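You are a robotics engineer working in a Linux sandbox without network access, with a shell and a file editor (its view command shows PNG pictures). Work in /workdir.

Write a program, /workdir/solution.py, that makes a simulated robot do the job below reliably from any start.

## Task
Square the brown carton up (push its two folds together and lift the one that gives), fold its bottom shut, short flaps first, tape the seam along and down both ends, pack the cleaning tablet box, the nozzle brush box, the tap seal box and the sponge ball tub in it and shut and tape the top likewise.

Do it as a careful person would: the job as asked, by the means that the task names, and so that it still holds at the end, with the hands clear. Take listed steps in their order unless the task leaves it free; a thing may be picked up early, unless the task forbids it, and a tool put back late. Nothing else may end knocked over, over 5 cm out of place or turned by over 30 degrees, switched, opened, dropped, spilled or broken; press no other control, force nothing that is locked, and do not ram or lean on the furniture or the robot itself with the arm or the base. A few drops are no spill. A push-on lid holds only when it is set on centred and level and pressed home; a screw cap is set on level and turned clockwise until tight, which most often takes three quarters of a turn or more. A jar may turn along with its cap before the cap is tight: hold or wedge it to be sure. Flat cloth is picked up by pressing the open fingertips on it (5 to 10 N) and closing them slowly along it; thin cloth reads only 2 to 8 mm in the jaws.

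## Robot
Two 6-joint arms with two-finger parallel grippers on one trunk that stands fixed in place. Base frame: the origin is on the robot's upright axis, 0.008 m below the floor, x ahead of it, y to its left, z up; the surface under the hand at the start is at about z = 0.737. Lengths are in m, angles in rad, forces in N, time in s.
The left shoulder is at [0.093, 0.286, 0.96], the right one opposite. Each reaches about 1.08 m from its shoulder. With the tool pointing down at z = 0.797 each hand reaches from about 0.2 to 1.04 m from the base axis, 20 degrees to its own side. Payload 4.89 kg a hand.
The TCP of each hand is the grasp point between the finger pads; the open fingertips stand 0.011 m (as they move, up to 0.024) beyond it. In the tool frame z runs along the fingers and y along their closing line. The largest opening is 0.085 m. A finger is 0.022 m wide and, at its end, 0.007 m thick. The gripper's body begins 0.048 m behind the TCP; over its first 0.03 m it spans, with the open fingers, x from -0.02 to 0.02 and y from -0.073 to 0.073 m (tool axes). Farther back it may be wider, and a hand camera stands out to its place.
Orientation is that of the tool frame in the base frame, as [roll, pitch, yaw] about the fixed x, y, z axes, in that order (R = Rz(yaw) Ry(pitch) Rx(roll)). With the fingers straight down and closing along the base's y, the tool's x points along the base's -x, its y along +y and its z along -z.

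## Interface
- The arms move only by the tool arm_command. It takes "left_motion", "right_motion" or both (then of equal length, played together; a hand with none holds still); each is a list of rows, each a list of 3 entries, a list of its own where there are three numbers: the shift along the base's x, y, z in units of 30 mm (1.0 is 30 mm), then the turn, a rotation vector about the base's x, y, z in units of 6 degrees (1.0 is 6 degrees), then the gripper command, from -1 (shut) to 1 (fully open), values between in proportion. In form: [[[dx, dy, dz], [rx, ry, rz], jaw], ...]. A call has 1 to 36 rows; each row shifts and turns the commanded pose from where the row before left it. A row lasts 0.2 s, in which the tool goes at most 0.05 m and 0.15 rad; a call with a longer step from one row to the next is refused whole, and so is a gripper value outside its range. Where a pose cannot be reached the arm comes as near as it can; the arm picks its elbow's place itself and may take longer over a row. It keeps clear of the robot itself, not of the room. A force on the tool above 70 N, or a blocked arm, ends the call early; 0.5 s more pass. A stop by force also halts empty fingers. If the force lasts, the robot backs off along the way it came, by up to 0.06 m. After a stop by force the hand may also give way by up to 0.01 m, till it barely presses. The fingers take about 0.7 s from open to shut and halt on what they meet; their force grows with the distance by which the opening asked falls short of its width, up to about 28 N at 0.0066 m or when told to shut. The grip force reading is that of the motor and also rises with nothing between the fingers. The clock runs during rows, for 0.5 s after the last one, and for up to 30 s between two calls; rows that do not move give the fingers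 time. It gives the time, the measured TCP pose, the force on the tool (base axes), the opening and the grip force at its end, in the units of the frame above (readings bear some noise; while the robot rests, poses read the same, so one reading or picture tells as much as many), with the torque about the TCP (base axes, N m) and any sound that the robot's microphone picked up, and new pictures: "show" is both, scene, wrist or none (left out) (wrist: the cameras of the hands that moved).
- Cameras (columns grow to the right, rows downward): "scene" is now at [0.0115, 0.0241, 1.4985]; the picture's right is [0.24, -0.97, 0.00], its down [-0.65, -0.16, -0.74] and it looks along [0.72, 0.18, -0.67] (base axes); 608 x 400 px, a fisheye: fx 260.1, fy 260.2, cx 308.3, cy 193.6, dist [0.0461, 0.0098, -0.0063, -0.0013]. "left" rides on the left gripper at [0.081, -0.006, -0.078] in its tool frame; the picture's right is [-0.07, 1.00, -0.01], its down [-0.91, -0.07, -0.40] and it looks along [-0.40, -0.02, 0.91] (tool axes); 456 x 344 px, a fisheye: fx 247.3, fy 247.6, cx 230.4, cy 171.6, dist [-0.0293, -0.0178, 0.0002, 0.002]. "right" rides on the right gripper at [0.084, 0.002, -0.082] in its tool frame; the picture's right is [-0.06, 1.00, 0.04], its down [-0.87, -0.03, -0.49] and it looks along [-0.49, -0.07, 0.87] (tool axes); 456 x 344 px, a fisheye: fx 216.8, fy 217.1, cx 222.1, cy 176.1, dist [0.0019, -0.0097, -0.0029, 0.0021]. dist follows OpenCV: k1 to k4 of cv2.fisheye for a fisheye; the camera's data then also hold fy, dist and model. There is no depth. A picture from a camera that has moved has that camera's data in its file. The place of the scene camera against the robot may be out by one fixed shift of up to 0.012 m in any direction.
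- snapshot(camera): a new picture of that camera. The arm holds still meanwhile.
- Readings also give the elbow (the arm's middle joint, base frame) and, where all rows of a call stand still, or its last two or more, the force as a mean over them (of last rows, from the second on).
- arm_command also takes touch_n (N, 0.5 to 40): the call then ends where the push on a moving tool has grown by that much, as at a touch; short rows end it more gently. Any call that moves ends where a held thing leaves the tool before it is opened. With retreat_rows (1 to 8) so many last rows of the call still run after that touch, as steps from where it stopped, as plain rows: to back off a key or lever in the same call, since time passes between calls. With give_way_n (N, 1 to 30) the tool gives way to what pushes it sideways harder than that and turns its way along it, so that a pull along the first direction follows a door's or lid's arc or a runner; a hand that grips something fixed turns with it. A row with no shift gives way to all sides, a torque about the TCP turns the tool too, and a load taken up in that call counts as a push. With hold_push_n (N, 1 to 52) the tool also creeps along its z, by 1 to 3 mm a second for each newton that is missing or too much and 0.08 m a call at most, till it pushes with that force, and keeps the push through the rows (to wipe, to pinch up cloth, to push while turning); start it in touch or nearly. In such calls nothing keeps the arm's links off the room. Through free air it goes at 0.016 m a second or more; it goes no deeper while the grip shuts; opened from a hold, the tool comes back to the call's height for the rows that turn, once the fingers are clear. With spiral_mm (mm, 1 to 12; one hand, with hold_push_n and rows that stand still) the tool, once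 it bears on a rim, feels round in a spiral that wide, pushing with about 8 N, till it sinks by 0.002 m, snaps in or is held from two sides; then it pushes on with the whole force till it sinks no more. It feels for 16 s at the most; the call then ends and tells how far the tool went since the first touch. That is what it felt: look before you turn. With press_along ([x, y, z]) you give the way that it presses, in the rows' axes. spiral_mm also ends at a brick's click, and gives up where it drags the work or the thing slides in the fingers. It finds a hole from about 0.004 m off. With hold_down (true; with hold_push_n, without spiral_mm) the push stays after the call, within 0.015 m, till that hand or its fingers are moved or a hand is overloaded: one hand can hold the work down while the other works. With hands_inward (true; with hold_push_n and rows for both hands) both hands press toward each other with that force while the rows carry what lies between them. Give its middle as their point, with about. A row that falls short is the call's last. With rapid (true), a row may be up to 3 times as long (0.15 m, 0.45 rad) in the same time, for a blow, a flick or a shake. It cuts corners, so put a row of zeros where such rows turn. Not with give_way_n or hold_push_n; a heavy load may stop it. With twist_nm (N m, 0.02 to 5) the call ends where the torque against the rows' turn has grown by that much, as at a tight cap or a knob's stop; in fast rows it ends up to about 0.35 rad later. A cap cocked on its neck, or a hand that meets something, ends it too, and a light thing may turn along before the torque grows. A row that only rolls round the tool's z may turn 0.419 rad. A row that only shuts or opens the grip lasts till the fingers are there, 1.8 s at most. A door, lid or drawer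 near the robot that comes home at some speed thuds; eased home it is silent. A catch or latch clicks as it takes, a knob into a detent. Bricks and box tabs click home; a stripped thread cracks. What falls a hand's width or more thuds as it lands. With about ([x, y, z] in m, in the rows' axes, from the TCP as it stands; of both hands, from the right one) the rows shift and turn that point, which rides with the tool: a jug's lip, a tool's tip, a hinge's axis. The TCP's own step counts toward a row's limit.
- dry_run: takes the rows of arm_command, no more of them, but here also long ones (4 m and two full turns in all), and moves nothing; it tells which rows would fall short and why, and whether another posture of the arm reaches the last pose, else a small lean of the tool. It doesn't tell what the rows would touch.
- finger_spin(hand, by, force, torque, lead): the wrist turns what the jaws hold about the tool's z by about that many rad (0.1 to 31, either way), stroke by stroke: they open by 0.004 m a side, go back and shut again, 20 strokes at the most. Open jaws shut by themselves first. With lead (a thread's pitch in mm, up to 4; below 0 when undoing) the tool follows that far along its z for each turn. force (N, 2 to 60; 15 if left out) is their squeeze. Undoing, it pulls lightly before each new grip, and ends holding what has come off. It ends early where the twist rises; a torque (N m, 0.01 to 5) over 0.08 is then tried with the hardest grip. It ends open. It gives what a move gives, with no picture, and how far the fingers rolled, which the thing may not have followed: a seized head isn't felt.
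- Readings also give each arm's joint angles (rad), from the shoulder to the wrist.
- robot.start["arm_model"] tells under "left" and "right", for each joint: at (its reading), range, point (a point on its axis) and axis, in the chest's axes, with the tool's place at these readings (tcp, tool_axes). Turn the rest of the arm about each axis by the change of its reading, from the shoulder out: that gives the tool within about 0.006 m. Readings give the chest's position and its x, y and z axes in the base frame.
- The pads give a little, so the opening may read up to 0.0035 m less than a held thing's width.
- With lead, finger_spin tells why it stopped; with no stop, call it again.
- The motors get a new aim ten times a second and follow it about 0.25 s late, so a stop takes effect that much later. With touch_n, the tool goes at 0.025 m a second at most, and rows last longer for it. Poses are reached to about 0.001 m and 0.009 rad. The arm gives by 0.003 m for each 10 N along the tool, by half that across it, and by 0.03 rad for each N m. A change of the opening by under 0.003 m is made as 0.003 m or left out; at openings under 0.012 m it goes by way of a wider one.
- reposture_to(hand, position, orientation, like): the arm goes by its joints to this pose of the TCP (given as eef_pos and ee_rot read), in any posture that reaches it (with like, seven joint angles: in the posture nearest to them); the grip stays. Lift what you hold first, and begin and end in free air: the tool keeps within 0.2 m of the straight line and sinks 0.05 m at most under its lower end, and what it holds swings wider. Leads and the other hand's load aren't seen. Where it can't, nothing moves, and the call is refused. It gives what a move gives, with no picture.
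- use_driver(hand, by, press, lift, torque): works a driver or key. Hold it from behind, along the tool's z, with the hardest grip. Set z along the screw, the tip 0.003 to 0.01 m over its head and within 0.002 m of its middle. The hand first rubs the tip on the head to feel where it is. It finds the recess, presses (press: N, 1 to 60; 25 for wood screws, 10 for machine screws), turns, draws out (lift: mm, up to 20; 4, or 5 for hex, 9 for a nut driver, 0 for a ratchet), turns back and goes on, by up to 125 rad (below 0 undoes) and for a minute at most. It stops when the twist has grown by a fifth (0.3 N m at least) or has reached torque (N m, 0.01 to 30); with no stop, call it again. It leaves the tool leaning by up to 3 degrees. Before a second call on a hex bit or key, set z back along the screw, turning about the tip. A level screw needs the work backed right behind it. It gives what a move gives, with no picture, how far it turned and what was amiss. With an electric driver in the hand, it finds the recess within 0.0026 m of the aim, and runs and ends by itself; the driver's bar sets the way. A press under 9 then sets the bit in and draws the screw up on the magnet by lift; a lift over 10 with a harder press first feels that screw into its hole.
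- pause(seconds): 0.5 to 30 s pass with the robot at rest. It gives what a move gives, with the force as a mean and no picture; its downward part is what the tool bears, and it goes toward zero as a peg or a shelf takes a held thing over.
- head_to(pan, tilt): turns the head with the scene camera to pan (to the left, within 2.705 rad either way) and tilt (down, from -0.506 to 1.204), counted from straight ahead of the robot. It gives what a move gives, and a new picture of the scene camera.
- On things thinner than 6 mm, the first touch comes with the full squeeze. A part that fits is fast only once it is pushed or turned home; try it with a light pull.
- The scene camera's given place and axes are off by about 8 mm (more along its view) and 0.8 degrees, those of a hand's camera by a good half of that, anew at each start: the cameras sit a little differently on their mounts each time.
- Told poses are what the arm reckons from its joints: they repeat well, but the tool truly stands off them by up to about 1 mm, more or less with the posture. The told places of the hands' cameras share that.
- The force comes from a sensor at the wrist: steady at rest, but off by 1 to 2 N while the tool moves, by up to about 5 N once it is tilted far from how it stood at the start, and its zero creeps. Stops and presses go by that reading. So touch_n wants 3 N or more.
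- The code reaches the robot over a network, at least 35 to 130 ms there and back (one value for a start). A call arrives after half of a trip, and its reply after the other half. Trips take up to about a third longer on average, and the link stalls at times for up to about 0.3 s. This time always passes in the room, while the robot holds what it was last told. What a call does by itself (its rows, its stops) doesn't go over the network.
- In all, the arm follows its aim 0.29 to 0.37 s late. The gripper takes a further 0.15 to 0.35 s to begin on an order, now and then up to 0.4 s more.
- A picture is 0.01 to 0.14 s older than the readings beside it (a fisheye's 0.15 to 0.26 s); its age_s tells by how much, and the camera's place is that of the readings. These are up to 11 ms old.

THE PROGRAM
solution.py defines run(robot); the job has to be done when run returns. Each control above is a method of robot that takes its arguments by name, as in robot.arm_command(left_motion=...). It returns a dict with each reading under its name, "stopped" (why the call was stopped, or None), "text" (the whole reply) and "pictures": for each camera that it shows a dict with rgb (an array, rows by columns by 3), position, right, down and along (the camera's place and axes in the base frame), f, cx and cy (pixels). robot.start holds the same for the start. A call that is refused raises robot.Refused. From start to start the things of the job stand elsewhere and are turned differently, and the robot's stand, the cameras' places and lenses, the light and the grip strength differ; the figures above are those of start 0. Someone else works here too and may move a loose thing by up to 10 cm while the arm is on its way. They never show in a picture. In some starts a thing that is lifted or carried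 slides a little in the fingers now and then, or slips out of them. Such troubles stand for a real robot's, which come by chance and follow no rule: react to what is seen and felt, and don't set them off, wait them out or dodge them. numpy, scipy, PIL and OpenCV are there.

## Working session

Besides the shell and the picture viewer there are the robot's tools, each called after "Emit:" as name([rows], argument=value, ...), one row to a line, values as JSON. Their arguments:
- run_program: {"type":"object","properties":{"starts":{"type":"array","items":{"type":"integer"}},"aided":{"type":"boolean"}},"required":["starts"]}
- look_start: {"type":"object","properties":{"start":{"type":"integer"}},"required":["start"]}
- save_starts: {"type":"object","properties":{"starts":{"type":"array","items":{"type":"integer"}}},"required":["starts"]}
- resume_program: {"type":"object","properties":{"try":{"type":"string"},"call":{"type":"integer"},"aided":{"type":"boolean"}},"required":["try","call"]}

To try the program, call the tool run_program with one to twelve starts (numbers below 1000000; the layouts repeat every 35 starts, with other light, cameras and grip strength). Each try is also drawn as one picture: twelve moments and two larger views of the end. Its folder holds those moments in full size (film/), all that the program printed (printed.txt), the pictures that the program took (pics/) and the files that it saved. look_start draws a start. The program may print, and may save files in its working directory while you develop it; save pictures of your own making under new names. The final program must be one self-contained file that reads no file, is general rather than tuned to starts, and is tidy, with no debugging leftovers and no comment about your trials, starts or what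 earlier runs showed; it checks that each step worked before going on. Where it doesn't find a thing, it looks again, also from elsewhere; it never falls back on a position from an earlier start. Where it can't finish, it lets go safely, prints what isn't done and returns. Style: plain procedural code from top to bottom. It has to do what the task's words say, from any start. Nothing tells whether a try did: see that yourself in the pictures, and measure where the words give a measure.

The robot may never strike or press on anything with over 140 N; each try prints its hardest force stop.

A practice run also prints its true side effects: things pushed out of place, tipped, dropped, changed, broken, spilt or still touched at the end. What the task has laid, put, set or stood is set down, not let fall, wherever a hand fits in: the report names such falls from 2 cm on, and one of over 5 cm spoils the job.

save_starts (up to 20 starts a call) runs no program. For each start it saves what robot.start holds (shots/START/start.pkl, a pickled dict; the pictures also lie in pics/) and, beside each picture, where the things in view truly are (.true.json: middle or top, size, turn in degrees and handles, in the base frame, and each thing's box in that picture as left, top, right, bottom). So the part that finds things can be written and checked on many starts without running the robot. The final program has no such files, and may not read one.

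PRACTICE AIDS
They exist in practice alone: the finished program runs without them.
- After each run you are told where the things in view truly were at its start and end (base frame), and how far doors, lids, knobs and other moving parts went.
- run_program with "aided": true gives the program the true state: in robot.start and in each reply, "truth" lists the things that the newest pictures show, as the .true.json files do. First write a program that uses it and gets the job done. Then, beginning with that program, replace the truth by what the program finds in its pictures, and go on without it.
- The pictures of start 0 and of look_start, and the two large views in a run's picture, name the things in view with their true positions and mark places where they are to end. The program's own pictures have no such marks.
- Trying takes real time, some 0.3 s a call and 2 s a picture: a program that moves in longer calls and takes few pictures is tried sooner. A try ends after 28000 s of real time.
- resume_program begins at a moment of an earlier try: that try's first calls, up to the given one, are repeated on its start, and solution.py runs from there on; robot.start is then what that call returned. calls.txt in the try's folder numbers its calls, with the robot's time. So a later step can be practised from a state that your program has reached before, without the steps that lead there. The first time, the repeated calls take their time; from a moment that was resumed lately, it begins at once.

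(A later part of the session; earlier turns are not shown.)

```bash
cd /workdir && cat src/e_turn.py src/f_fold.py src/g_tape.py
```

```text
# ---------------------------------------------------------------- turning the carton
# Carton frame: the origin is its middle, x runs along its length, y to the top flaps and z to the back wall.
# Stand frame: the origin is on the table under the standing carton, x runs along its length to the right and z up.

LENGTH, WIDTH, HEIGHT, FLAP, BOARD = 0.22, 0.15, 0.101, 0.075, 0.0035
HALF = vec(LENGTH / 2 + BOARD, HEIGHT / 2 + FLAP, WIDTH / 2 + BOARD)
SHUT = HEIGHT / 2 + BOARD


def stand_bottom_up(stand):
    """Takes the lying carton by the upper one of its long bottom flaps and stands it on its top flaps."""
    def grip_and_goal(along, slant, camera, about):
        grip = (shift(along, 0.006 - HALF[1], WIDTH / 2 + BOARD / 2) @ turn(Z, slant) @ frame((0, 0, 0), Y, X)
                @ turn(Z, 90 - 90 * camera))
        return grip, stand @ turn(Z, 90 - 90 * about) @ shift(0, 0, HALF[1]) @ turn(X, -90)

    hand, grip, goal, wrists = plan_move("carton", grip_and_goal, 0.04, camera=EITHER, about=EITHER,
                                         along=(-0.05, 0, 0.05), slant=(-50, 0, 50))
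    take("carton", hand, grip, wrists[0], 0.04, balls_for(-HALF, HALF, 0.025))
    put("carton", hand, goal, wrists[1], 0.03, [(-HALF, HALF)])


# ---------------------------------------------------------------- folding
# Lid frame: the stand frame raised to the outer face of the shut flaps.

def fingertips_at(point, lean_x, lean_y, spin, gap=0.0):
    """The hand with its fingertips at a point (a shift), its wrist leaning along x and y and its camera at spin from x."""
    return point @ turn(X, -lean_y) @ turn(Y, lean_x) @ turn(Z, spin) @ frame((0, 0, 0), -Z, X) @ shift(0, 0, -fingertip(gap))


def walls(lid, long_top, short_top):
    """The carton's four sides as boxes, up to these heights."""
    half = [vec(HALF[0], BOARD / 2, 0), vec(BOARD / 2, HALF[2], 0)]
    return [(lid @ shift(sign * middle), -size - HEIGHT * Z, size + top * Z) for sign in (1, -1)
            for middle, size, top in zip((Y * (WIDTH + BOARD) / 2, X * (LENGTH + BOARD) / 2), half, (long_top, short_top))]


def fold_pair(lid, long, angle, seconds):
    """Folds two opposite flaps at once, so that their pushes cancel, and holds them until the creases have set."""
    hinge, depth = (WIDTH / 2, BOARD) if long else (LENGTH / 2, 2 * BOARD)
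    angles = np.r_[0, 0, np.linspace(0, angle, 7), angle - 30, angle - 60, angle - 60]
    off = BOARD + np.r_[0.022, 0.022, np.zeros(8), 0.005, 0.005]
    rise = np.r_[0.045, np.zeros(10), 0.085 - 0.058 * cos(angle - 60)]
    folded = np.minimum(angles / 90, 1)

    def routes(swap, **leans):
        poses = {}
        for hand, side in SIDE.items():
            out = side * np.asarray(swap)[..., None] * (Y if long else X)
            first_x, last_x, first_y, last_y, spin = (leans[hand + part] for part in ("_x0", "_x1", "_y0", "_y1", "_spin"))
            pose = fingertips_at(np.eye(4), side * (first_x + (last_x - first_x) * folded),
                                 first_y + (last_y - first_y) * folded, spin + 90 - 90 * side)
            normal = cos(angles)[:, None] * out + np.outer(sin(angles), Z)
            corner = np.abs((normal[..., None, :] @ pose[..., :3, :2])[..., 0, :]) @ vec(0.011, 0.007)
            point = (hinge - 0.058 * sin(angles))[:, None] * out + np.outer(0.058 * cos(angles) - depth + rise, Z)
            poses[hand] = lid @ shift(point + (off + corner)[..., None] * normal) @ pose
        return poses

    standing = walls(lid, 0 if long else FLAP - BOARD, 0)
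    spans = {"_x0": (-15, 15, 35), "_x1": (-15, 15, 35), "_y0": (-20, 0, 20), "_y1": (-25, 0, 25), "_spin": (-100, 0, 100)}
    carton = now["things"].pop("carton")
    now["gap"].update(left=0, right=0)
    poses = routes(**choose("fold the flaps", lambda **settings: rate(routes(**settings), now["gap"], work=standing), swap=EITHER,
                            **{hand + part: span for hand in HANDS for part, span in spans.items()}))
    now["things"]["carton"] = carton
    travel_both({hand: route[0] for hand, route in poses.items()})
    if play({hand: route[1:6] for hand, route in poses.items()}, speed=0.07, touch_n=22):
        play({hand: route[1::-1] for hand, route in poses.items()}, speed=0.07)
        return False
    play({hand: route[6:9] for hand, route in poses.items()}, speed=0.07)
    now["robot"].pause(seconds=seconds)
    play({hand: route[9:] for hand, route in poses.items()}, speed=0.07)
    return True


# ---------------------------------------------------------------- taping
# Gun frame: the origin is its middle, x runs to the nose and z along the roll's axle.

ROLLER, GUN_NOSE = vec(0.1415, -0.0505, 0), vec(0.15, -0.0175, -0.029)
GUN_BALLS = np.array([(0.036 + 0.028 * cos(a), 0.009 + 0.028 * sin(a), 0, 0.033) for a in range(0, 360, 60)]
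                     + [(x, -0.017, 0, 0.018) for x in (-0.14, -0.11, -0.08)] + [(0.135, -0.045, 0, 0.028), (0.1, -0.03, 0, 0.028)])
GUN_BOXES = [(vec(-0.018, -0.045, -0.029), vec(0.09, 0.063, 0.029)), (vec(0.05, -0.063, -0.029), vec(0.154, -0.01, 0.029)),
             (vec(-0.153, -0.029, -0.029), vec(0, -0.005, 0.018))]
TAIL = 0.05
HEEL = 44  # With the hand tilted this far, the handle bears on the palm and the gun cannot sag in the jaws.
HOLDING = dict(ahead_x=(-0.09, -0.05, -0.02), ahead_lean=(-40, -15, 0),
               aside_x=(-0.08, 0, 0.08), aside_lean_x=(-45, 0, 45), aside_lean_y=(0, 30, 55), aside_spin=(-60, 80, 220))


def gun_grip(tilt=HEEL, camera=1):
    return (shift(-0.042 - 0.02 * sin(tilt), -0.0175, 0) @ turn(Y, -tilt) @ frame((0, 0, 0), -Z, X)
            @ turn(Z, 90 - 90 * camera))


def roller_at(lid, x, z, pitch):
    """The gun upright over the seam, its roller's axle at x and z, its handle raised by pitch from the drawing direction."""
    return lid @ shift(x, 0, z) @ turn(Y, pitch) @ turn(X, 90) @ shift(-ROLLER)


def strip(lid):
    """The gun's way up the first end and onto the lid, and from there along the seam and down the far end."""
    end = HALF[0]
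    onto = [(end + x, z, 90) for x, z in ((0.04, -TAIL), (0.004, -TAIL), (0.004, -0.008), (0.009, 0.003), (0.005, 0.012),
                                          (-0.004, 0.009), (-0.05, 0.009))]
    along = [*[(x, 0.009, pitch) for x, pitch in ((0.02, 88), (-0.02, 80), (-0.06, 68))],
             *[(-end - x, z, 48) for x, z in ((-0.003, 0.007), (0.009, 0.005), (0.014, -0.004), (0.006, -0.011), (0.006, -TAIL))]]
    cut = [(-end - 0.008, -TAIL, 66), (-end - 0.04, -TAIL + 0.01, 66)]
    return [roller_at(lid, *np.transpose(part)) for part in (onto, along, cut)]


def holding_poses(lid, ahead_x, ahead_lean, aside_x, aside_lean_x, aside_lean_y, aside_spin):
    """The free hand astride the seam ahead of the gun, and then beside the seam."""
    return (fingertips_at(lid @ shift(ahead_x, 0, -0.011 * sin(ahead_lean)), ahead_lean, 0, 0, 0.07),
            fingertips_at(lid @ shift(aside_x, 0.056, 0.005), aside_lean_x, aside_lean_y, aside_spin))


def shut_box(lid, top=0.0):
    return lid, vec(-HALF[0], -HALF[2], -0.2), vec(HALF[0], HALF[2], top)


def rate_taping(lid, grip, **holding):
    onto, along, cut = strip(lid)
    routes = onto[..., [0, 5, 6], :, :], np.concatenate([onto[..., 6:, :, :], along, cut], -3)
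    ahead, aside = holding_poses(lid, **holding)
    return np.hstack([rate({"left": route @ grip, "right": pose}, {"left": 0.022, "right": gap},
                           {"left": (inverse(grip), GUN_BALLS[:-2])}, [shut_box(lid)])
                      for route, pose, gap in zip(routes, (shift(0, 0, vec(0.075, 0, 0)) @ ahead, aside), (0.07, 0))])


def rate_fetching(lid, gun, wrist):
    return rate({"left": gun @ gun_grip() @ np.array([STAND_OFF, np.eye(4)])}, {"left": 0.05}, work=[shut_box(lid, 0.065)],
                wrists={"left": wrist})


def lay_out_work():
    """Where the carton has to stand for both seams to be taped, and where the gun is to lie meanwhile."""
    rim = balls_for(-vec(HALF[0], HALF[2], 0), vec(HALF[0], HALF[2], 0.03), 0.012)[:, :3]

    def place(x, y, yaw, height):
        return now["table"] @ shift(x, y, height) @ turn(Z, yaw)

    def rate_stand(x, y, yaw, **settings):
        room = np.min([box_distance(apply(place(x, y, yaw, 0), rim), *box).min(-1) for box in loose_things()], 0)
        return np.hstack([room] + [rate_taping(place(x, y, yaw, height + SHUT), gun_grip(), **settings) for height in (SHUT, HALF[1])])

    def rate_rest(x, y, yaw, wrist):
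        gun = place(x, y, yaw, 0.029)
        middles = apply(gun, GUN_BALLS[:, :3])
        bench = now["table"], vec(0.03, 0.15, 0), vec(0.4, 0.6, 0.1)
        room = [(box_distance(middles, *box) - GUN_BALLS[:, 3]).min(-1) + slack for box, slack in ((bench, 0.025), (furniture()[1], 0))]
        return np.hstack(room + [rate_fetching(stand @ shift(0, 0, HALF[1] + SHUT), gun, wrist)])

    with leaving_out("carton", "gun"):
        chosen = choose("work on the carton", rate_stand, x=(0.11, 0.115, 0.2), y=(0.3, 0.38, 0.47),
                        yaw=(-160, -155 - heading(now["table"][:3, 0]), -80), **HOLDING)
        stand = place(chosen["x"], chosen["y"], chosen["yaw"], 0)
        rest = choose("lay the gun ready", rate_rest, x=(0.04, 0.07, 0.25), y=(0.05, 0.065, 0.1), yaw=(-35, 0, 35), wrist=EITHER)
    return stand, place(rest["x"], rest["y"], rest["yaw"], 0.029)


def move_gun(goal):
    """Moves the gun in any grip. In a steep one it may sag, so the hand rises and sinks in an arc about its nose."""
    start = now["things"]["gun"][0]
    hand, grip, goal, wrists = plan_move("gun", lambda **settings: (gun_grip(**settings), goal), 0.05,
                                         tilt=(0, HEEL, HEEL), camera=EITHER)
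    sag = np.linspace(0, HEEL - math.degrees(math.asin(grip[0, 2])), 4)
    arm = grip[:3, 3] - GUN_NOSE
    rise = apply(turn(Y, sag[[1, 2, 3, 3]]), arm) - arm + np.outer([0.003, 0.003, 0.003, 0.04], Z)
    sagged = apply(shift(grip[:3, 3]) @ turn(Y, sag[-1]) @ shift(-grip[:3, 3]), GUN_BALLS[:, :3])
    take("gun", hand, grip, wrists[0], 0.05, np.vstack([GUN_BALLS, np.c_[sagged, GUN_BALLS[:, 3]]]), rise @ start[:3, :3].T)
    put("gun", hand, goal, wrists[1], 0.05, GUN_BOXES, rise @ goal[:3, :3].T)


def tape_seam(lid):
    """The right hand holds the flaps shut while the left one draws the tape up one end, along the seam and down the other."""
    rest, grip = now["things"]["gun"][0], gun_grip()
    onto, along, cut = strip(lid)
    with leaving_out("carton", "gun"):
        wrist = choose("take the gun", lambda wrist: rate_fetching(lid, rest @ shift(0 * wrist, 0, 0), wrist), wrist=EITHER)["wrist"]
    make_way("right", [rest @ grip @ STAND_OFF, onto[0] @ grip], [wrist, 1])
    take("gun", "left", grip, wrist, 0.05, GUN_BALLS)
    travel("left", onto[0] @ grip)
    grip = see_gun_in_hand(grip)
    now["load"]["left"] = inverse(grip), GUN_BALLS
    with leaving_out("carton"):
        ahead, aside = holding_poses(lid, **choose("tape the seam", lambda **holding: rate_taping(lid, grip, **holding), **HOLDING))
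    now["gap"]["right"] = 0.07
    now["things"]["carton"] = lid, [shut_box(lid, 0.05)[1:]]
    travel("right", shift(0, 0, 0.075) @ ahead)
    play({"right": [shift(0, 0, -0.009) @ ahead]}, speed=0.05)
    lid = see_lid(lid)
    free = feel("left")
    play({"left": strip(lid)[0][:2] @ grip}, speed=0.04)
    lid = lid @ shift(-press("left", -lid[:3, 0], 6, 0.0018, free, 0.02), 0, 0)
    play({"left": strip(lid)[0][2:6] @ grip}, speed=0.04)
    grip = shift(press("left", -Z, 6, 0.0005, free, 0.012), 0, 0) @ grip
    onto, along, cut = strip(lid)
    play({"left": onto[6:] @ grip}, speed=0.05)
    now["things"]["carton"] = lid, [shut_box(lid)[1:]]
    play({"right": [shift(0, 0, 0.03) @ ahead]}, speed=0.05)
    now["gap"]["right"] = 0
    travel("right", shift(0, 0, 0.03) @ aside)
    play({"right": [shift(0, 0, -0.008) @ aside]}, speed=0.05)
    play({"left": along @ grip}, speed=0.05)
    play({"left": cut @ grip}, speed=0.05, spin=0.25)
    play({"right": [shift(0, 0, 0.04) @ aside]}, speed=0.08)
    make_way("right", [rest @ grip @ STAND_OFF, cut[-1] @ grip], [wrist, 1])
    put("gun", "left", rest, wrist, 0.05, GUN_BOXES)
```

```bash
cd /workdir && cat dev/x.py dev/dbg.py dev/e8.py dev/e9.py dev/mk.sh dev/st.sh dev/fake.py; ls dev
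```

```text
def x_square(robot):
    K, th = true_K(); now['K'] = K
    now['things']['c'] = (now['table'], vec(0, 0, 0), vec(.8, .84, .06))
    lam = 14; sl, cl = math.sin(math.radians(lam)), math.cos(math.radians(lam))
    KK = lambda th: K @ shift(np.interp(th, [20, 80], [0, .075]), 0, 0)
    def R(th, clear, push=0, side=1, cam=-1):
        s, c = math.sin(math.radians(th)), math.cos(math.radians(th))
        psi = np.interp(th, [14, 38], [90, 0]); sp, cp = math.sin(math.radians(psi)), math.cos(math.radians(psi))
        cx, cz = .11 + .15 * c + .0035 * s, .0035 + .15 * s - .0035 * c
        pz = .007 + .15 * s + clear - OPEN * sl
        px = cx - (cz - pz) * min(sl / cl * cp, c / s) - push + .011 * sp
        return KK(th) @ shift(px, -.015 * sp, pz) @ turn(Z, side * psi) @ tipped([-OPEN / 2 * cl, 0, OPEN / 2 * sl], lean(X, lam), cam * Y, OPEN)
    def L(th, push=0, up=0):
        s, c = math.sin(math.radians(th)), math.cos(math.radians(th))
        ln, h = np.interp(th, [55, 102], [3, 26]), np.interp(th, [65, 90], [0, .05])
        return KK(th) @ tipped([-.11 - .0035 * s + h * c + push, 0, .0005 + .022 * math.sin(math.radians(min(ln, 13))) + up + h * s], lean(-X, ln), -X, 0.05) @ shift(0.011, 0, 0)
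    now['gap']['left'] = .05
    travel('left', L(2, -.008, .09)); travel('right', R(2, .1, -.008))
    play(dict(left=[L(2, -.008)], right=[R(2, .0115, -.008)]), speed=.1); st('down'); print(TRUTH['red tape gun']['centre'])
    play(dict(left=[L(2, .004)], right=[R(2, .0115, .004)]), speed=.03); st('push'); angles()
    play(dict(left=[L(2, .004)], right=[R(4.3, .0115, .004)]), speed=.03); st('push'); angles()
    play(dict(left=[L(2, .014)], right=[R(4.3, .0115, .014)]), speed=.03); st('push'); angles()
    play(dict(left=[L(2, .013), L(2, .006)], right=[R(7, .0115, .013), R(14, .009, .006)]), speed=.015); st('lift'); angles()
    if true_K()[1] < 8: raise RuntimeError('shut')
    for T in (np.arange(18, 79, 5), np.arange(82, 103, 5)):
        play(dict(left=[L(t, np.interp(t, [14, 40], [.005, .001])) for t in T], right=[R(t, np.interp(t, [14, 45, 92, 102], [.009, .004, .002, -.003]), np.interp(t, [14, 40], [.005, .001])) for t in T]), speed=.06)
    go('left', L(102, -.02, .01), shift(K[:3, 1] * -.2) @ L(102, -.05, .14))
    go('right', *[R(t, -.001, -.002) for t in np.linspace(102, 135.5, 7)[1:]], speed=.06); st('135', 'right')
    robot.pause(seconds=12)
    go('right', *[R(t, c, -.002) for t, c in ((128, 0), (118, 0), (106, .001), (96, .004), (88, .01), (85, .06))], speed=.06); snap('scene'); angles()
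def true_B():
    K, th = true_K(); return K @ shift(.075 * math.cos(math.radians(th)), 0, .0785)
def true_S():
    K, th = true_K(); B = K @ shift(.075 * math.cos(math.radians(th)), 0, .0785)
    return frame([*B[:2, 3], now['table'][2, 3]], Z, B[:3, 0])
T22 = {'brown carton': {'centre': [0.558, -0.098, 0.73], 'size': [0.22, 0.101, 0.004], 'yaw': -117.0}, 'cleaning tablet box': {'centre': [0.842, 0.036, 0.745], 'size': [0.098, 0.053, 0.033], 'yaw': 64.0}, 'nozzle brush box': {'centre': [0.618, 0.096, 0.742], 'size': [0.127, 0.037, 0.027], 'yaw': 154.0}, 'tap seal box': {'centre': [0.765, 0.122, 0.742], 'size': [0.066, 0.049, 0.027], 'yaw': 70.0}, 'sponge ball tub': {'centre': [0.654, 0.258, 0.745], 'size': [0.051, 0.051, 0.034], 'yaw': -111.0}, 'carton leaflet': {'centre': [0.908, -0.309, 0.861], 'size': [0.42, 0.193, 0.265], 'yaw': -123.0}, 'red tape gun': {'centre': [0.48, -0.425, 0.757], 'size': [0.307, 0.125, 0.058], 'yaw': -30.0}}
def resume22(robot):
    robot = setup(robot, 22); snap('scene'); TRUTH.update({k: dict(v, n=-1) for k, v in T22.items() if k not in TRUTH})
    S = true_S(); now['things'] = true_things(); now['things']['carton'] = (true_B(), [(-HALF, HALF)]); now['K'] = S @ shift(0, 0, .1795)
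    return robot, now['K']

def gunstate():
    t = TRUTH['red tape gun']; return t['n'] == now['robot'].n and (np.round(apply(inverse(measured('left') @ inverse(now['g'])), t['centre']) * 1000), t['tilt'])

def like_S(S):
    S2 = true_S(); return S2 if S2[:3, 0] @ S[:3, 0] > 0 else S2 @ turn(Z, 180)
def true_grip(grip):
    t = TRUTH['red tape gun']; c, h = apply(grip @ inverse(measured('left')), [t['centre'], t['handles'][0]])
    a = math.degrees(math.atan2(h[2] - c[2], c[0] - h[0])); print('in hand', c, a, t['tilt'])
    return inverse(shift(c[0], 0, c[2]) @ turn(Y, a)) @ grip
def see_gun_in_hand(grip):
    snap('left'); now['g'] = true_grip(grip); snap('scene'); print('box', (inverse(now['K']) @ true_B())[:3, 3]); return now['g']
def relid(F, h):
    snap('scene'); F = now['K'] = like_S(F) @ shift(0, 0, h); now['things']['carton'] = (true_B(), [(-HALF, HALF)]); return F

# ---------------------------------------------------------------- development helpers
import pickle, time
np.set_printoptions(precision=4, suppress=True, linewidth=200)
TRUTH = {}
LOG = []
class Spy:
    def __init__(s, r):
        s.r = r; s.start = r.start; s.Refused = r.Refused; s.n = 0; s.note(r.start)
    def note(s, o):
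        for t in o.get('truth') or []:
            TRUTH[t['name'].replace('brown carton ', '')] = dict(t, n=s.n)
    def __getattr__(s, k):
        f = getattr(s.r, k)
        def g(**kw):
            o = f(**kw); s.n += 1; s.note(o)
            if o.get('stopped') and 'touch_n' not in kw: print('  [%d] STOP' % s.n, o['stopped'])
            ex = [l for l in o['text'].split('\n') if l and not l.startswith(('clock', 'left_', 'right_', 'chest', 'head', 'left joints', 'right joints', 'taken', 'stops so far', 'stopped', 'hardest'))]
            if ex and VERBOSE: print('  [%d]' % s.n, ex)
            if k == 'pause' and kw['seconds'] > 1 and 'K' in now and 'pictures' in o: st('paused'); snap('scene'); angles()
            return o
        return g
VERBOSE = True
def st(tag='', *hands):
    K = now.get('K', np.eye(4)); R = K[:3, :3]
    f = lambda v, n: ' '.join('%.*f' % (n, x) for x in v)
    print('[%d]' % now['robot'].n, tag, *['%s p(%s) e(%s) F(%s) w%.1f' % (h[0].upper(), f((inverse(K) @ measured(h))[:3, 3] * 1000, 0), f((measured(h)[:3, 3] - aim(h)[:3, 3]) @ R * 1000, 0), f(force(h) @ R, 1), opening(h) * 1000) for h in hands or HANDS])
def snap(*cams):
    for c in cams: o = now['robot'].snapshot(camera=c)
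    return o['pictures'][c]
def angles():
    n = now['robot'].n
    print('     ', *['%s%s=%.0f' % (k[0], k.split()[1][0].upper(), t['now']) for k, t in sorted(TRUTH.items(), key=lambda kv: kv[0].split()[::-1]) if 'now' in t and t['n'] == n])
def go(h, *poses, **kw):
    return play({h: list(poses)}, **kw)
_play = play
def play(routes, *a, **kw):
    if 'table' in now:
        steps = fill_in(now['aim'], {h: routes.get(h, [aim(h)]) for h in HANDS}, 0.03, 0.1); B = {}; msg = []
        for h in HANDS:
            P = np.array(steps[h]); q, left = solve_joints(h, P, 1 if joints_of(h)[4] > 0 else -1)
            m, r = B[h] = body_balls(h, P, q, now['gap'][h], now['load'][h])
            if h not in routes: continue
            v = dict(part=(box_distance(m, now['table'], PARTITION_LOW, PARTITION_HIGH) - r).min(), wall=(box_distance(m, *furniture()[2]) - r).min(), body=min((box_distance(m, *b) - r).min() for b in furniture()[3:]), reach=left.min(), lim=np.minimum(q - JOINT_LOW, JOINT_HIGH - q).min() / 10, sing=np.abs(q[:, 4]).min() / 10,
                     tab=(box_distance(m, now['table'], vec(0, 0, -.04), vec(.8, .84, 0)) - r)[:, r > 0.012].min() + 0.01)
            msg += ['%s %s %.3f' % (h, k, x) for k, x in v.items() if x < dict(tab=0, lim=.004).get(k, .012)]
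        d = (np.linalg.norm(B['left'][0][:, :, None] - B['right'][0][:, None], axis=-1) - B['left'][1][:, None] - B['right'][1]).min()
        if d < 0.012: msg.append('arms %.3f' % d)
        if msg: print('  [%d] model:' % (now['robot'].n + 1), msg)
        if any(('part -' in m or 'wall -' in m or 'arms -' in m) and float(m.split()[-1]) < -.006 for m in msg): raise RuntimeError('model')
    why = _play(routes, *a, **kw)
    if (why and 'touch_n' not in kw and 'held thing' not in why or 'leant' in now['reading']['text']) and STRICT: snap('scene'); raise RuntimeError('stop')
    return why
STRICT = True
def setup(robot, s=None):
    robot = Spy(robot); begin(robot)
    if s is not None:
        t = TABLES[str(s % 35)]; now['table'] = shift(t[:3]) @ turn(Z, math.degrees(t[3]))
    return robot
def flat_frame(s):
    top, yaw = INSIDE[str(s % 35)]
    K = shift(top) @ turn(Z, yaw) @ shift(0, 0.0445, 0); K[2, 3] = now['table'][2, 3]
    return K
def tipped(point, z, xh, gap):
    return frame(vec(*point), z, xh) @ shift(0, 0, -fingertip(gap))
def lean(d, deg):
    return -Z * math.cos(math.radians(deg)) - unit(d) * math.sin(math.radians(deg))
TABLES = {'0': [0.3971, -0.1174, 0.737, -0.574], '1': [0.1795, -0.1913, 0.732, -0.7181], '2': [0.2553, -0.1841, 0.723, -0.5247], '3': [0.3803, -0.1112, 0.723, -0.5769], '4': [0.2602, -0.2275, 0.723, -0.7255], '5': [0.2716, -0.1065, 0.737, -0.1473], '6': [0.2298, -0.1985, 0.725, -0.9491], '7': [0.2277, -0.2143, 0.724, -0.8893], '8': [0.2347, -0.1251, 0.734, -0.753], '9': [0.1938, -0.213, 0.737, -0.763], '10': [0.286, -0.0743, 0.739, -0.0461], '11': [0.2152, -0.1882, 0.723, -0.9996], '12': [0.3216, -0.1723, 0.734, -0.6546], '13': [0.2105, -0.2098, 0.727, -1.0269], '14': [0.2708, -0.2571, 0.74, -0.7073], '15': [0.2171, -0.1781, 0.724, -0.8871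], '16': [0.2946, -0.2062, 0.731, -0.8476], '17': [0.1966, -0.2346, 0.728, -0.9862], '18': [0.1642, -0.2398, 0.74, -0.9989], '19': [0.1874, -0.1153, 0.731, -0.728], '20': [0.2144, -0.2405, 0.725, -0.9378], '21': [0.2177, -0.1769, 0.724, -0.8218], '22': [0.2377, -0.3778, 0.728, -0.5292], '23': [0.2472, -0.2716, 0.723, -0.7588], '24': [0.2862, -0.1772, 0.732, -0.6731], '25': [0.2233, -0.2108, 0.728, -0.9422], '26': [0.3267, -0.1929, 0.736, -0.7019], '27': [0.2134, -0.2583, 0.724, -0.6861], '28': [0.2189, -0.1739, 0.732, -0.8191], '29': [0.2813, -0.0659, 0.726, -0.5448], '30': [0.2963, -0.2706, 0.733, -0.6729], '31': [0.2404, -0.2447, 0.731, -0.73], '32': [0.2506, -0.1781, 0.735, -0.8418], '33': [0.167, -0.163, 0.723, -0.6902], '34': [0.2711, -0.2069, 0.734, -0.5443]}
INSIDE = {'0': ([0.724, 0.173, 0.816], -110.0), '1': ([0.545, 0.128, 0.81], -125.0), '2': ([0.699, 0.149, 0.802], -122.0), '3': ([0.704, 0.207, 0.801], -124.0), '4': ([0.669, 0.006, 0.801], -151.0), '5': ([0.588, 0.356, 0.816], -111.0), '6': ([0.709, -0.024, 0.803], -164.0), '7': ([0.745, -0.065, 0.802], -144.0), '8': ([0.646, 0.09, 0.813], -108.0), '9': ([0.604, 0.047, 0.816], -134.0), '10': ([0.436, 0.393, 0.817], -93.0), '11': ([0.736, -0.106, 0.801], -163.0), '12': ([0.686, 0.042, 0.812], -76.0), '13': ([0.664, -0.068, 0.806], -159.0), '14': ([0.676, 0.048, 0.818], -142.0), '15': ([0.622, 0.045, 0.803], -123.0), '16': ([0.73, 0.002, 0.81], -166.0), '17': ([0.634, -0.158, 0.807], -64.0), '18': ([0.636, -0.143, 0.818], -130.0), '19': ([0.628, 0.194, 0.809], -108.0), '20': ([0.583, -0.052, 0.804], -131.0), '21': ([0.671, 0.03, 0.802], -133.0), '22': ([0.518, -0.078, 0.807], -117.0), '23': ([0.705, -0.044, 0.801], -126.0), '24': ([0.661, 0.12, 0.811], -133.0), '25': ([0.687, -0.034, 0.807], -143.0), '26': ([0.707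, 0.083, 0.815], -132.0), '27': ([0.547, -0.086, 0.802], -44.0), '28': ([0.683, 0.03, 0.81], -132.0), '29': ([0.63, 0.285, 0.805], -134.0), '30': ([0.668, 0.016, 0.812], -129.0), '31': ([0.592, -0.001, 0.81], -113.0), '32': ([0.698, 0.077, 0.814], -143.0), '33': ([0.67, 0.084, 0.801], 180.0), '34': ([0.637, 0.14, 0.813], -115.0)}
GUNS = {'0': ([0.659, -0.168, 0.766], -2.0), '1': ([0.412, -0.263, 0.761], 18.0), '2': ([0.504, -0.163, 0.752], -22.0), '3': ([0.583, -0.136, 0.752], 18.0), '4': ([0.57, -0.328, 0.752], -7.0), '5': ([0.501, 0.025, 0.766], -57.0), '6': ([0.408, -0.291, 0.754], -56.0), '7': ([0.464, -0.308, 0.753], -54.0), '8': ([0.522, -0.249, 0.763], -69.0), '9': ([0.4, -0.286, 0.766], 9.0), '10': ([0.469, 0.046, 0.768], -31.0), '11': ([0.455, -0.377, 0.752], -33.0), '12': ([0.6, -0.266, 0.763], -25.0), '13': ([0.462, -0.371, 0.756], -25.0), '14': ([0.501, -0.317, 0.769], -1.0), '15': ([0.486, -0.338, 0.753], 4.0), '16': ([0.544, -0.27, 0.76], -67.0), '17': ([0.456, -0.294, 0.757], -93.0), '18': ([0.434, -0.408, 0.769], -47.0), '19': ([0.463, -0.197, 0.76], 33.0), '20': ([0.477, -0.411, 0.754], -35.0), '21': ([0.439, -0.276, 0.753], -41.0), '22': ([0.48, -0.425, 0.757], -30.0), '23': ([0.537, -0.362, 0.752], -51.0), '24': ([0.477, -0.25, 0.761], 11.0), '25': ([0.408, -0.338, 0.757], -54.0), '26': ([0.532, -0.207, 0.765], -34.0), '27': ([0.472, -0.358, 0.753], -50.0), '28': ([0.483, -0.264, 0.761], -17.0), '29': ([0.546, -0.096, 0.755], -16.0), '30': ([0.488, -0.347, 0.762], 20.0), '31': ([0.497, -0.314, 0.76], -41.0), '32': ([0.475, -0.269, 0.764], -6.0), '33': ([0.378, -0.204, 0.752], -5.0), '34': ([0.546, -0.235, 0.763], 17.0)}
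def true_K():
    """Carton frame (origin on the outer face of the front wall) from the newest truth."""
    n = max(t['n'] for t in TRUTH.values()); T = {k: t for k, t in TRUTH.items() if t['n'] == n and 'pivot' in t}
    th = next((t['now'] if k != 'back wall' else 180 - t['now'] for k, t in T.items() if 'wall' in k), 90)
    c, s = math.cos(math.radians(th)), math.sin(math.radians(th)); d = vec(c, 0, s); o = vec(0, 0, .0035); nr = vec(s, 0, -c)
    M = {'left wall': o - .11 * X + .075 * d - .00175 * nr, 'right wall': o + .11 * X + .075 * d + .00175 * nr, 'back wall': o + .15 * d + .00175 * Z, 'front wall': o / 2}
    a, b = [], []
    for k, t in T.items():
        w = k.split()
        if w[1] == 'wall': a.append(M[k]); b.append(t['centre'])
        else:
            sg = 1 if w[1] == 'top' else -1
            p = M[w[0] + ' wall'] + sg * Y * (.047 if w[0] in ('left', 'right') else .0507)
            ax = np.cross(sg * Y, {'left': nr, 'right': -nr, 'front': Z, 'back': -Z}[w[0]])
            a += [p, p + .1 * ax, p - .1 * ax]; b += [t['pivot'], vec(*t['pivot']) + .1 * vec(*t['axis']), vec(*t['pivot']) - .1 * vec(*t['axis'])]
    a, b = np.array(a), np.array(b)
    K = np.eye(4); K[:3, :3] = Rotation.align_vectors(b - b.mean(0), a - a.mean(0))[0].as_matrix(); K[:3, 3] = b.mean(0) - K[:3, :3] @ a.mean(0)
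    e = np.abs(apply(K, a) - b).max()
    if e > .003: print('true_K resid', e)
    return K, th
def table_of(s):
    t = TABLES[str(s % 35)]; return shift(t[:3]) @ turn(Z, math.degrees(t[3]))
_choose = choose; NEED = .004; ROOM_NEEDED = -9; QUIET = .036
def choose(what, rating, **ranges):
    t = time.time(); p = _choose(what, rating, **ranges); now['spare'] = []
    m = rating(**{k: np.array([[v]]) for k, v in p.items()}).min(); LOG.append((what, m))
    if m < QUIET: print('  plan %s %.3f (%.0fs)' % (what, m, time.time() - t), fmt(p), '|', ' '.join('%d%s.%s=%.3f@%d' % (i, k[0][0], k[1], v.min(), v.argmin()) for i, sp in enumerate(now['spare']) for k, v in sp.items() if v.min() < min(.036, m + .008)))
    if m < NEED: raise RuntimeError('no room to ' + what)
    return p
def fmt(p): return ' '.join('%s=%.*f' % (k.replace('left_', 'l').replace('right_', 'r')[:5], 2 if abs(v) < 1 else 0, v) for k, v in p.items())
def true_things(T=None):
    out = {}
    for k, t in (T or TRUTH).items():
        if 'size' in t and 'centre' in t and k != 'brown carton':
            P = shift(t['centre']) @ turn(Z, t['yaw']); h = vec(*t['size']) / 2
            if 'gun' in k: out['gun'] = (P, GUN_BOXES)
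            else: out[k] = (P, [(-h, h)])
    out.setdefault('carton leaflet', (now['table'], [(vec(.44, .1, 0), vec(.7, .72, .27))]))
    return out
_fw = find_way
def dump(name, **extra):
    pickle.dump((dict({k: v for k, v in now.items() if k not in ('robot', 'spare')}, reading={k: v for k, v in now['reading'].items() if k != 'pictures'}), extra), open(name, 'wb'))
def find_way(hand, start, goal, boxes, margin):
    t = time.time(); c = _fw(hand, start, goal, boxes, margin)
    if c is None or time.time() - t > 3:
        r = clearance(hand, np.array([start, goal]), boxes, standing_balls(other(hand)))
        print('  way', hand, margin, c and len(c), '%.1fs' % (time.time() - t), start.round(2), goal.round(2), r.min(1).round(3), r.argmin(1))
        if c is None: dump('way.pkl', args=(hand, start, goal, boxes, margin))
    return c
def mark(name, **extra):
    now['reading'] = now['robot'].pause(seconds=.5); dump(name + '.pkl', **extra); print('MARK', name, 'clock', now['reading']['clock'])
def restore(robot):
    import base64, zlib
    robot = setup(robot); n, extra = pickle.loads(zlib.decompress(base64.b64decode(STATE))); n.pop('reading'); now.update(n); return robot, extra
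def see_lid(F):
    snap('scene'); d = (inverse(F) @ like_S(F)); print('lid off', d[:2, 3], heading(d[:3, 0])); return F @ shift(0, d[1, 3], 0) @ turn(Z, heading(d[:3, 0]))
_play2 = play
def g(F, grip, *P, speed=.04, pic=True):
    _play2({'left': [roller_at(F, *p) @ grip for p in P]}, speed, .3); f = feel('left'); r = inverse(F) @ measured('left') @ inverse(grip) @ shift(ROLLER)
    if pic: snap('scene')
    print(np.array(P[-1]), 'axle', np.round(r[:3, 3] * 1000), 'F', np.round(f @ F[:3, :3], 1), 'w', opening('left'), 'box', np.round((inverse(F) @ true_B())[:3, 3] * 1000))
def play(routes, *a, **kw):
    if 'g' in now and list(routes) == ['left'] and kw.get('speed', 1) <= .05 and len(routes['left']) == 8:
        F = relid(now['K'], .1795); grip = now['g']; g(F, grip, (-.06, .009, 75), (-.108, .008, 65)); mark('corner', F=F, grip=grip)
        e = -.1135
        g(F, grip, (e - .03, .012, 65)); g(F, grip, (e - .05, .012, 65))
        for a, p in ((30, 62), (60, 55), (80, 50), (90, 48), (96, 48)): g(F, grip, (e - .05 * cos(a) - .012 * sin(a), -.05 * sin(a) + .012 * cos(a), p))
        raise SystemExit
    return _play2(routes, *a, **kw)
def run(robot):
    robot, F = resume22(robot); now['things']['gun'] = shift(.3848, -.3718, .757) @ turn(Z, -53.3), GUN_BOXES
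    if F[0, 0] > 0: F = now['K'] = F @ turn(Z, 180)
    try: tape_seam(F)
    except SystemExit: snap('left'); mark('wall', F=now['K'], grip=now['g'])
def run(robot):
    robot, x = restore(robot); F, grip = x['F'], x['grip']
    go('left', roller_at(F, -.15, -.04, 55) @ grip, roller_at(F, -.15, .05, 70) @ grip)
    go('right', shift(0, 0, .05) @ aim('right')); make_way('right', [roller_at(F, 0, .03, p) @ grip for p in (30, 90, 150)])
    go('left', roller_at(F, .03, .04, 60) @ grip)
    for p in (30, 45, 60, 75, 90, 100, 110, 120, 127, 134, 141, 148):
        xx = np.interp(p, [30, 150], [.04, -.04])
        if rate({'left': (roller_at(F, xx, .02, p) @ grip)[None, None]}, now['gap']).min() < .005: print(p, 'no'); continue
        go('left', roller_at(F, xx, .028, p) @ grip); f0 = feel('left'); out = []
        for z in (.019, .016, .013, .010, .007):
            go('left', roller_at(F, xx, z, p) @ grip, speed=.03); f = (feel('left') - f0)[2]; out.append('%d:%.1f' % (z * 1000, f))
            if f > 6: break
        print(p, *out); go('left', roller_at(F, xx, .028, p) @ grip)
#!/bin/bash
# usage: mk.sh exp.py  -> solution.py from core + debug + experiment
cd /workdir; cat src/[a-y]_*.py dev/dbg.py "$@" > solution.py; python3 -m py_compile solution.py
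#!/bin/bash
# usage: st.sh run name -> dev/state.py and the call number to resume from
cd /workdir; python3 - "$@" <<'P'
import sys, glob, base64, zlib, pickle
d = glob.glob('runs/%s*' % sys.argv[1])[0]; b = open(glob.glob(d + '/**/%s.pkl' % sys.argv[2], recursive=True)[0], 'rb').read()
open('dev/state.py', 'w').write('STATE = %r\n' % base64.b64encode(zlib.compress(b)).decode())
t = pickle.loads(b)[0]['reading']['clock']
print(d, min((abs(float(l.split()[1]) - t), l) for l in open(d + '/calls.txt') if 'pause' in l)[1])
P
exec(open('/workdir/dev/off.py').read())
import sys, io, contextlib, traceback; sys.path.insert(0,'/workdir/dev'); from lay import truth
from multiprocessing import Pool
class Fake:
    Refused = RuntimeError
    def __init__(s, n):
        s.start = pickle.load(open('/workdir/shots/%d/start.pkl' % n, 'rb')); s.o = {k: v for k, v in s.start.items() if k != 'pictures'}; s.o.update(text='', stopped=None); s.rows = 0
        s.P = {}
        for h in HANDS: s.P[h] = shift(s.o[h + '_eef_pos']); s.P[h][:3, :3] = Rotation.from_euler('xyz', s.o[h + '_ee_rot']).as_matrix()
    def put(s, h, like=None):
        q0 = np.delete(like if like is not None else s.o[h + '_joint angles'], 2)
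        q = min((solve_joints(h, s.P[h][None], w)[0][0] for w in (1, -1)), key=lambda q: np.abs(q - q0).max())
        if np.abs(q - q0).max() > .8: print('  JUMP', h, q - q0)
        s.o.update({h + '_eef_pos': s.P[h][:3, 3].tolist(), h + '_ee_rot': Rotation.from_matrix(s.P[h][:3, :3]).as_euler('xyz').tolist(), h + '_joint angles': np.insert(q, 2, 0).tolist()})
    def arm_command(s, **k):
        for h in HANDS:
            for d, r, j in k.get(h + '_motion', []):
                s.P[h] = stepped(s.P[h], vec(*d) * .03, np.radians(vec(*r) * 6)); s.put(h); s.o[h + '_gripper_width'] = (j + 1) / 2 * OPEN
        s.rows += len(k.get('left_motion') or k.get('right_motion'))
        return dict(s.o)
    def reposture_to(s, hand, position, orientation, like):
        s.P[hand] = shift(position); s.P[hand][:3, :3] = Rotation.from_euler('xyz', orientation).as_matrix(); s.put(hand, like); return dict(s.o)
    def pause(s, **k): return dict(s.o)
def fake(s):
    robot = setup(Fake(s), s); T = truth(s); now['things'] = true_things(T); LOG.clear(); return robot, T
def _job(s):
    buf = io.StringIO(); t = time.time()
    with contextlib.redirect_stdout(buf):
        try: JOB(*fake(s), s)
        except RuntimeError as e: print('  FAIL', e, [f.name + ':%d' % f.lineno for f in traceback.extract_tb(e.__traceback__)][1:])
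    return '%2d %s (%.0fs)\n' % (s, ' '.join('%d' % (1000 * min(m, .04)) for w, m in LOG), time.time() - t) + buf.getvalue()
def sweep(job):
    global JOB; JOB = job
    with Pool(2) as P:
        for r in P.imap(_job, [int(a) for a in sys.argv[1:]] or range(35)): print(r, end='', flush=True)
cam.py
dbg.py
e1.py
e2.py
e3.py
e4.py
e5.py
e6.py
e7.py
e8.py
e9.py
e_open.py
e_square.py
fake.py
last.sh
lay.py
layouts.png
lib0.py
m0.png
m1.png
m2.png
mk.sh
mont.py
off.py
old_turn.py
pics.py
room.py
rw.py
st.sh
state.py
t1.py
t2.py
t3.py
t4.py
t5.py
t6.py
t7.py
t8.py
tables.json
v.png
x.py
```

```bash
cd /workdir && cat src/b_vision.py dev/t7.py dev/lay.py dev/off.py; ls; ls runs 2>/dev/null | tail -5
```

```text
# ---------------------------------------------------------------- cameras

def lens_gain(picture, angle):
    k, square = picture["dist"], angle * angle
    return 1 + square * (k[0] + square * (k[1] + square * (k[2] + square * k[3])))


def project(picture, points):
    """Pixel positions of points given in the base frame."""
    offset = np.asarray(points, float) - picture["position"]
    x, y = offset @ picture["right"], offset @ picture["down"]
    radius = np.hypot(x, y) + 1e-12
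    angle = np.arctan2(radius, offset @ picture["along"])
    scale = np.where(angle < 1.3, angle * lens_gain(picture, angle), 9) / radius
    return np.stack([picture["cx"] + picture["f"] * scale * x, picture["cy"] + picture["fy"] * scale * y], -1)


def rays(picture, pixels):
    pixels = np.asarray(pixels, float)
    x = (pixels[..., :1] - picture["cx"]) / picture["f"]
    y = (pixels[..., 1:] - picture["cy"]) / picture["fy"]
    angle = radius = np.hypot(x, y) + 1e-12
    for _ in range(8):
        angle = radius / lens_gain(picture, np.minimum(angle, 1.4))
    return np.sin(angle) / radius * (x * picture["right"] + y * picture["down"]) + np.cos(angle) * picture["along"]


def on_level(picture, pixels, height):
    """Where the rays through these pixels meet a level plane."""
    directions = rays(picture, pixels)
    return picture["position"] + directions * (height - picture["position"][2]) / directions[..., 2:]


def sample(image, pixels):
    pixels = pixels.astype(np.float32)
    return cv2.remap(image, pixels[..., 0], pixels[..., 1], cv2.INTER_LINEAR)


def colour_slopes(picture, blur):
    lab = cv2.cvtColor(picture["rgb"], cv2.COLOR_RGB2LAB) * np.float32([1, 2, 2])
    lab = cv2.GaussianBlur(lab, (0, 0), blur) * (blur / 8)
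    return cv2.Sobel(lab, -1, 1, 0), cv2.Sobel(lab, -1, 0, 1)


def edge_points(edges, spacing):
    """Points along straight edges, and the direction of the edge at each."""
    points, directions = [], []
    for a, b in np.asarray(edges, float):
        count = max(2, round(np.linalg.norm(b - a) / spacing))
        points += [a + (b - a) * (k + 0.5) / count for k in range(count)]
        directions += [unit(b - a)] * count
    return np.array(points), np.array(directions)


def edge_strength(picture, slopes, points, directions):
    """How clearly (0 to 1) the picture shows an edge of that direction at each point of a 2D array of points."""
    pixels = project(picture, points)
    tangent = project(picture, points + 0.003 * directions) - pixels
    tangent /= np.linalg.norm(tangent, axis=-1, keepdims=True) + 1e-9
    gx, gy = (sample(slope, pixels) for slope in slopes)
    across = np.linalg.norm(gx * tangent[..., 1:] - gy * tangent[..., :1], axis=-1)
    along = np.linalg.norm(gx * tangent[..., :1] + gy * tangent[..., 1:], axis=-1)
    return np.maximum(across - 2 * along, 0) / (across + 5)


# ---------------------------------------------------------------- the room
# Table frame: the origin is the near right corner of its top, x runs to the back and y to the left.

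TABLE_DEPTH, TABLE_WIDTH, TABLE_HEIGHT = 0.80, 0.84, 0.731
PARTITION_LOW, PARTITION_HIGH = vec(0.28, -0.14, -0.7), vec(1.2, -0.025, 0.64)


def room_edges():
    (x0, y0, _), (x1, y1, top) = PARTITION_LOW, PARTITION_HIGH
    return [((0, 0, 0), (0, TABLE_WIDTH, 0)), ((0, 0, 0), (0.45, 0, 0)),
            ((0, TABLE_WIDTH, 0), (TABLE_DEPTH, TABLE_WIDTH, 0)), ((TABLE_DEPTH, 0, 0), (TABLE_DEPTH, TABLE_WIDTH, 0)),
            ((x0, y0, 0), (x0, y0, top)), ((x0, y1, 0), (x0, y1, top)), ((x0, y0, top), (x0, y1, top)),
            ((x0, y0, top), (0.6, y0, top)), ((x0, y1, top), (0.6, y1, top))]


def find_table(picture, height):
    """Fits the edges of the table and of the partition beside it. Returns the table frame and how well it fits."""
    points, directions = edge_points(room_edges(), 0.02)
    corners = np.array([(x, y, height) for x in np.arange(0.05, 0.65, 0.025) for y in np.arange(-0.6, 0.25, 0.025)])
    slopes, guesses = colour_slopes(picture, 3.0), []
    for yaw in np.arange(-80, 30, 2.5):
        spun = turn(Z, yaw)
        scores = edge_strength(picture, slopes, apply(spun, points[::2]) + corners[:, None],
                               apply(spun, directions[::2])).mean(1)
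        guesses.append((scores.max(), vec(*corners[scores.argmax(), :2], yaw / 60)))
    slopes = colour_slopes(picture, 1.2)

    def pose_of(v):
        return shift(v[0], v[1], height) @ turn(Z, 60 * v[2])

    def misfit(v):
        pose = pose_of(v)
        return -edge_strength(picture, slopes, apply(pose, points)[None], directions @ pose[:3, :3].T).mean()

    fits = [minimize(misfit, v, method="Nelder-Mead", options={"initial_simplex": np.vstack([v, v + 0.012 * np.eye(3)]), "xatol": 3e-4})
            for _, v in sorted(guesses, key=lambda guess: -guess[0])[:6]]
    best = min(fits, key=lambda fit: fit.fun)
    return pose_of(best.x), -best.fun
exec(open('/workdir/dev/fake.py').read())
QUIET=.027; STRICT=False; TILTS=(43.9,44,44.1); NEED=-1
def job(robot,T,s):
    S,rest=lay_out_work()
    plan_move("gun", lambda tilt: (gun_grip(tilt), rest), 0.05, tilt=TILTS)
sweep(job)
import json, glob, numpy as np, cv2, math
T = json.load(open('/workdir/dev/tables.json'))
def truth(s):
    out = {}
    for f in glob.glob('/workdir/shots/%d/pics/*.true.json' % s):
        d = json.load(open(f))
        for t in (d if isinstance(d, list) else d.get('things', d)): out[t['name'].replace('brown carton ', '')] = t
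    return out
if __name__ == '__main__':
    tiles = []
    for s in range(35):
        t = T[str(s)]; c, n = math.cos(t[3]), math.sin(t[3]); Rm = np.array([[c, -n], [n, c]])
        S = 170; im = np.full((235, 228, 3), 255, np.uint8)
        tp = lambda p: np.int32(np.round(np.stack([(0.87 - p[..., 1]) * S, (0.72 - p[..., 0]) * S], -1)))
        b2t = lambda p: (np.array(p)[..., :2] - t[:2]) @ Rm
        cv2.polylines(im, [tp(np.array([[0, 0], [.8, 0], [.8, .84], [0, .84]]))], True, (0, 0, 0))
        cv2.fillPoly(im, [tp(np.array([[.28, -.14], [1.2, -.14], [1.2, -.025], [.28, -.025]]))], (120, 120, 120))
        def rect(c0, yaw, x0, x1, y0, y1, col):
            a = math.radians(yaw); R = np.array([[math.cos(a), -math.sin(a)], [math.sin(a), math.cos(a)]])
            cv2.fillPoly(im, [tp(b2t(np.array([[x0, y0], [x1, y0], [x1, y1], [x0, y1]]) @ R.T + c0[:2]))], col)
        for k, v in truth(s).items():
            if k == 'inside':
                rect(v['top'], v['yaw'], -.11, .26, .0445 - .125, .0445 + .125, (90, 140, 190)); rect(v['top'], v['yaw'], .24, .26, .0445 - .125, .0445 - .1, (0, 0, 0))
            elif 'gun' in k:
                rect(v['centre'], v['yaw'], -.153, 0, -.028, -.006, (0, 0, 220)); rect(v['centre'], v['yaw'], -.018, .153, -.062, .062, (0, 130, 255))
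            elif 'size' in v:
                a, b = v['size'][0] / 2, v['size'][1] / 2
                rect(v['centre'], v['yaw'], -a, a, -b, b, {'c': (200, 80, 0), 'n': (0, 160, 0), 't': (0, 0, 200), 's': (0, 200, 200)}.get(k[0], (200, 200, 200)))
        for y in (.42, -.42): cv2.circle(im, tuple(tp(b2t([.06, y])).tolist()), 6, (200, 0, 200), -1)
        cv2.putText(im, str(s), (3, 228), 0, .6, (0, 0, 0)); im[0] = 0; im[:, 0] = 0
        tiles.append(im)
    cv2.imwrite('/workdir/dev/v.png', np.vstack([np.hstack(tiles[i:i + 7]) for i in range(0, 35, 7)]))
import glob
for f in sorted(glob.glob('/workdir/src/[a-y]_*.py')) + ['/workdir/dev/dbg.py']: exec(compile(open(f).read(), f, 'exec'))
import json
def load_pic(f):
    p = json.load(open(f[:-4] + '.json')); p = {k: np.array(v) if isinstance(v, list) else v for k, v in p.items()}; p['rgb'] = cv2.imread(f)[..., ::-1].copy(); return p
__pycache__
dev
pics
runs
shots
solution.py
src
start0
059_start22
060_start22
061_start22
062_start22
063_start22
```

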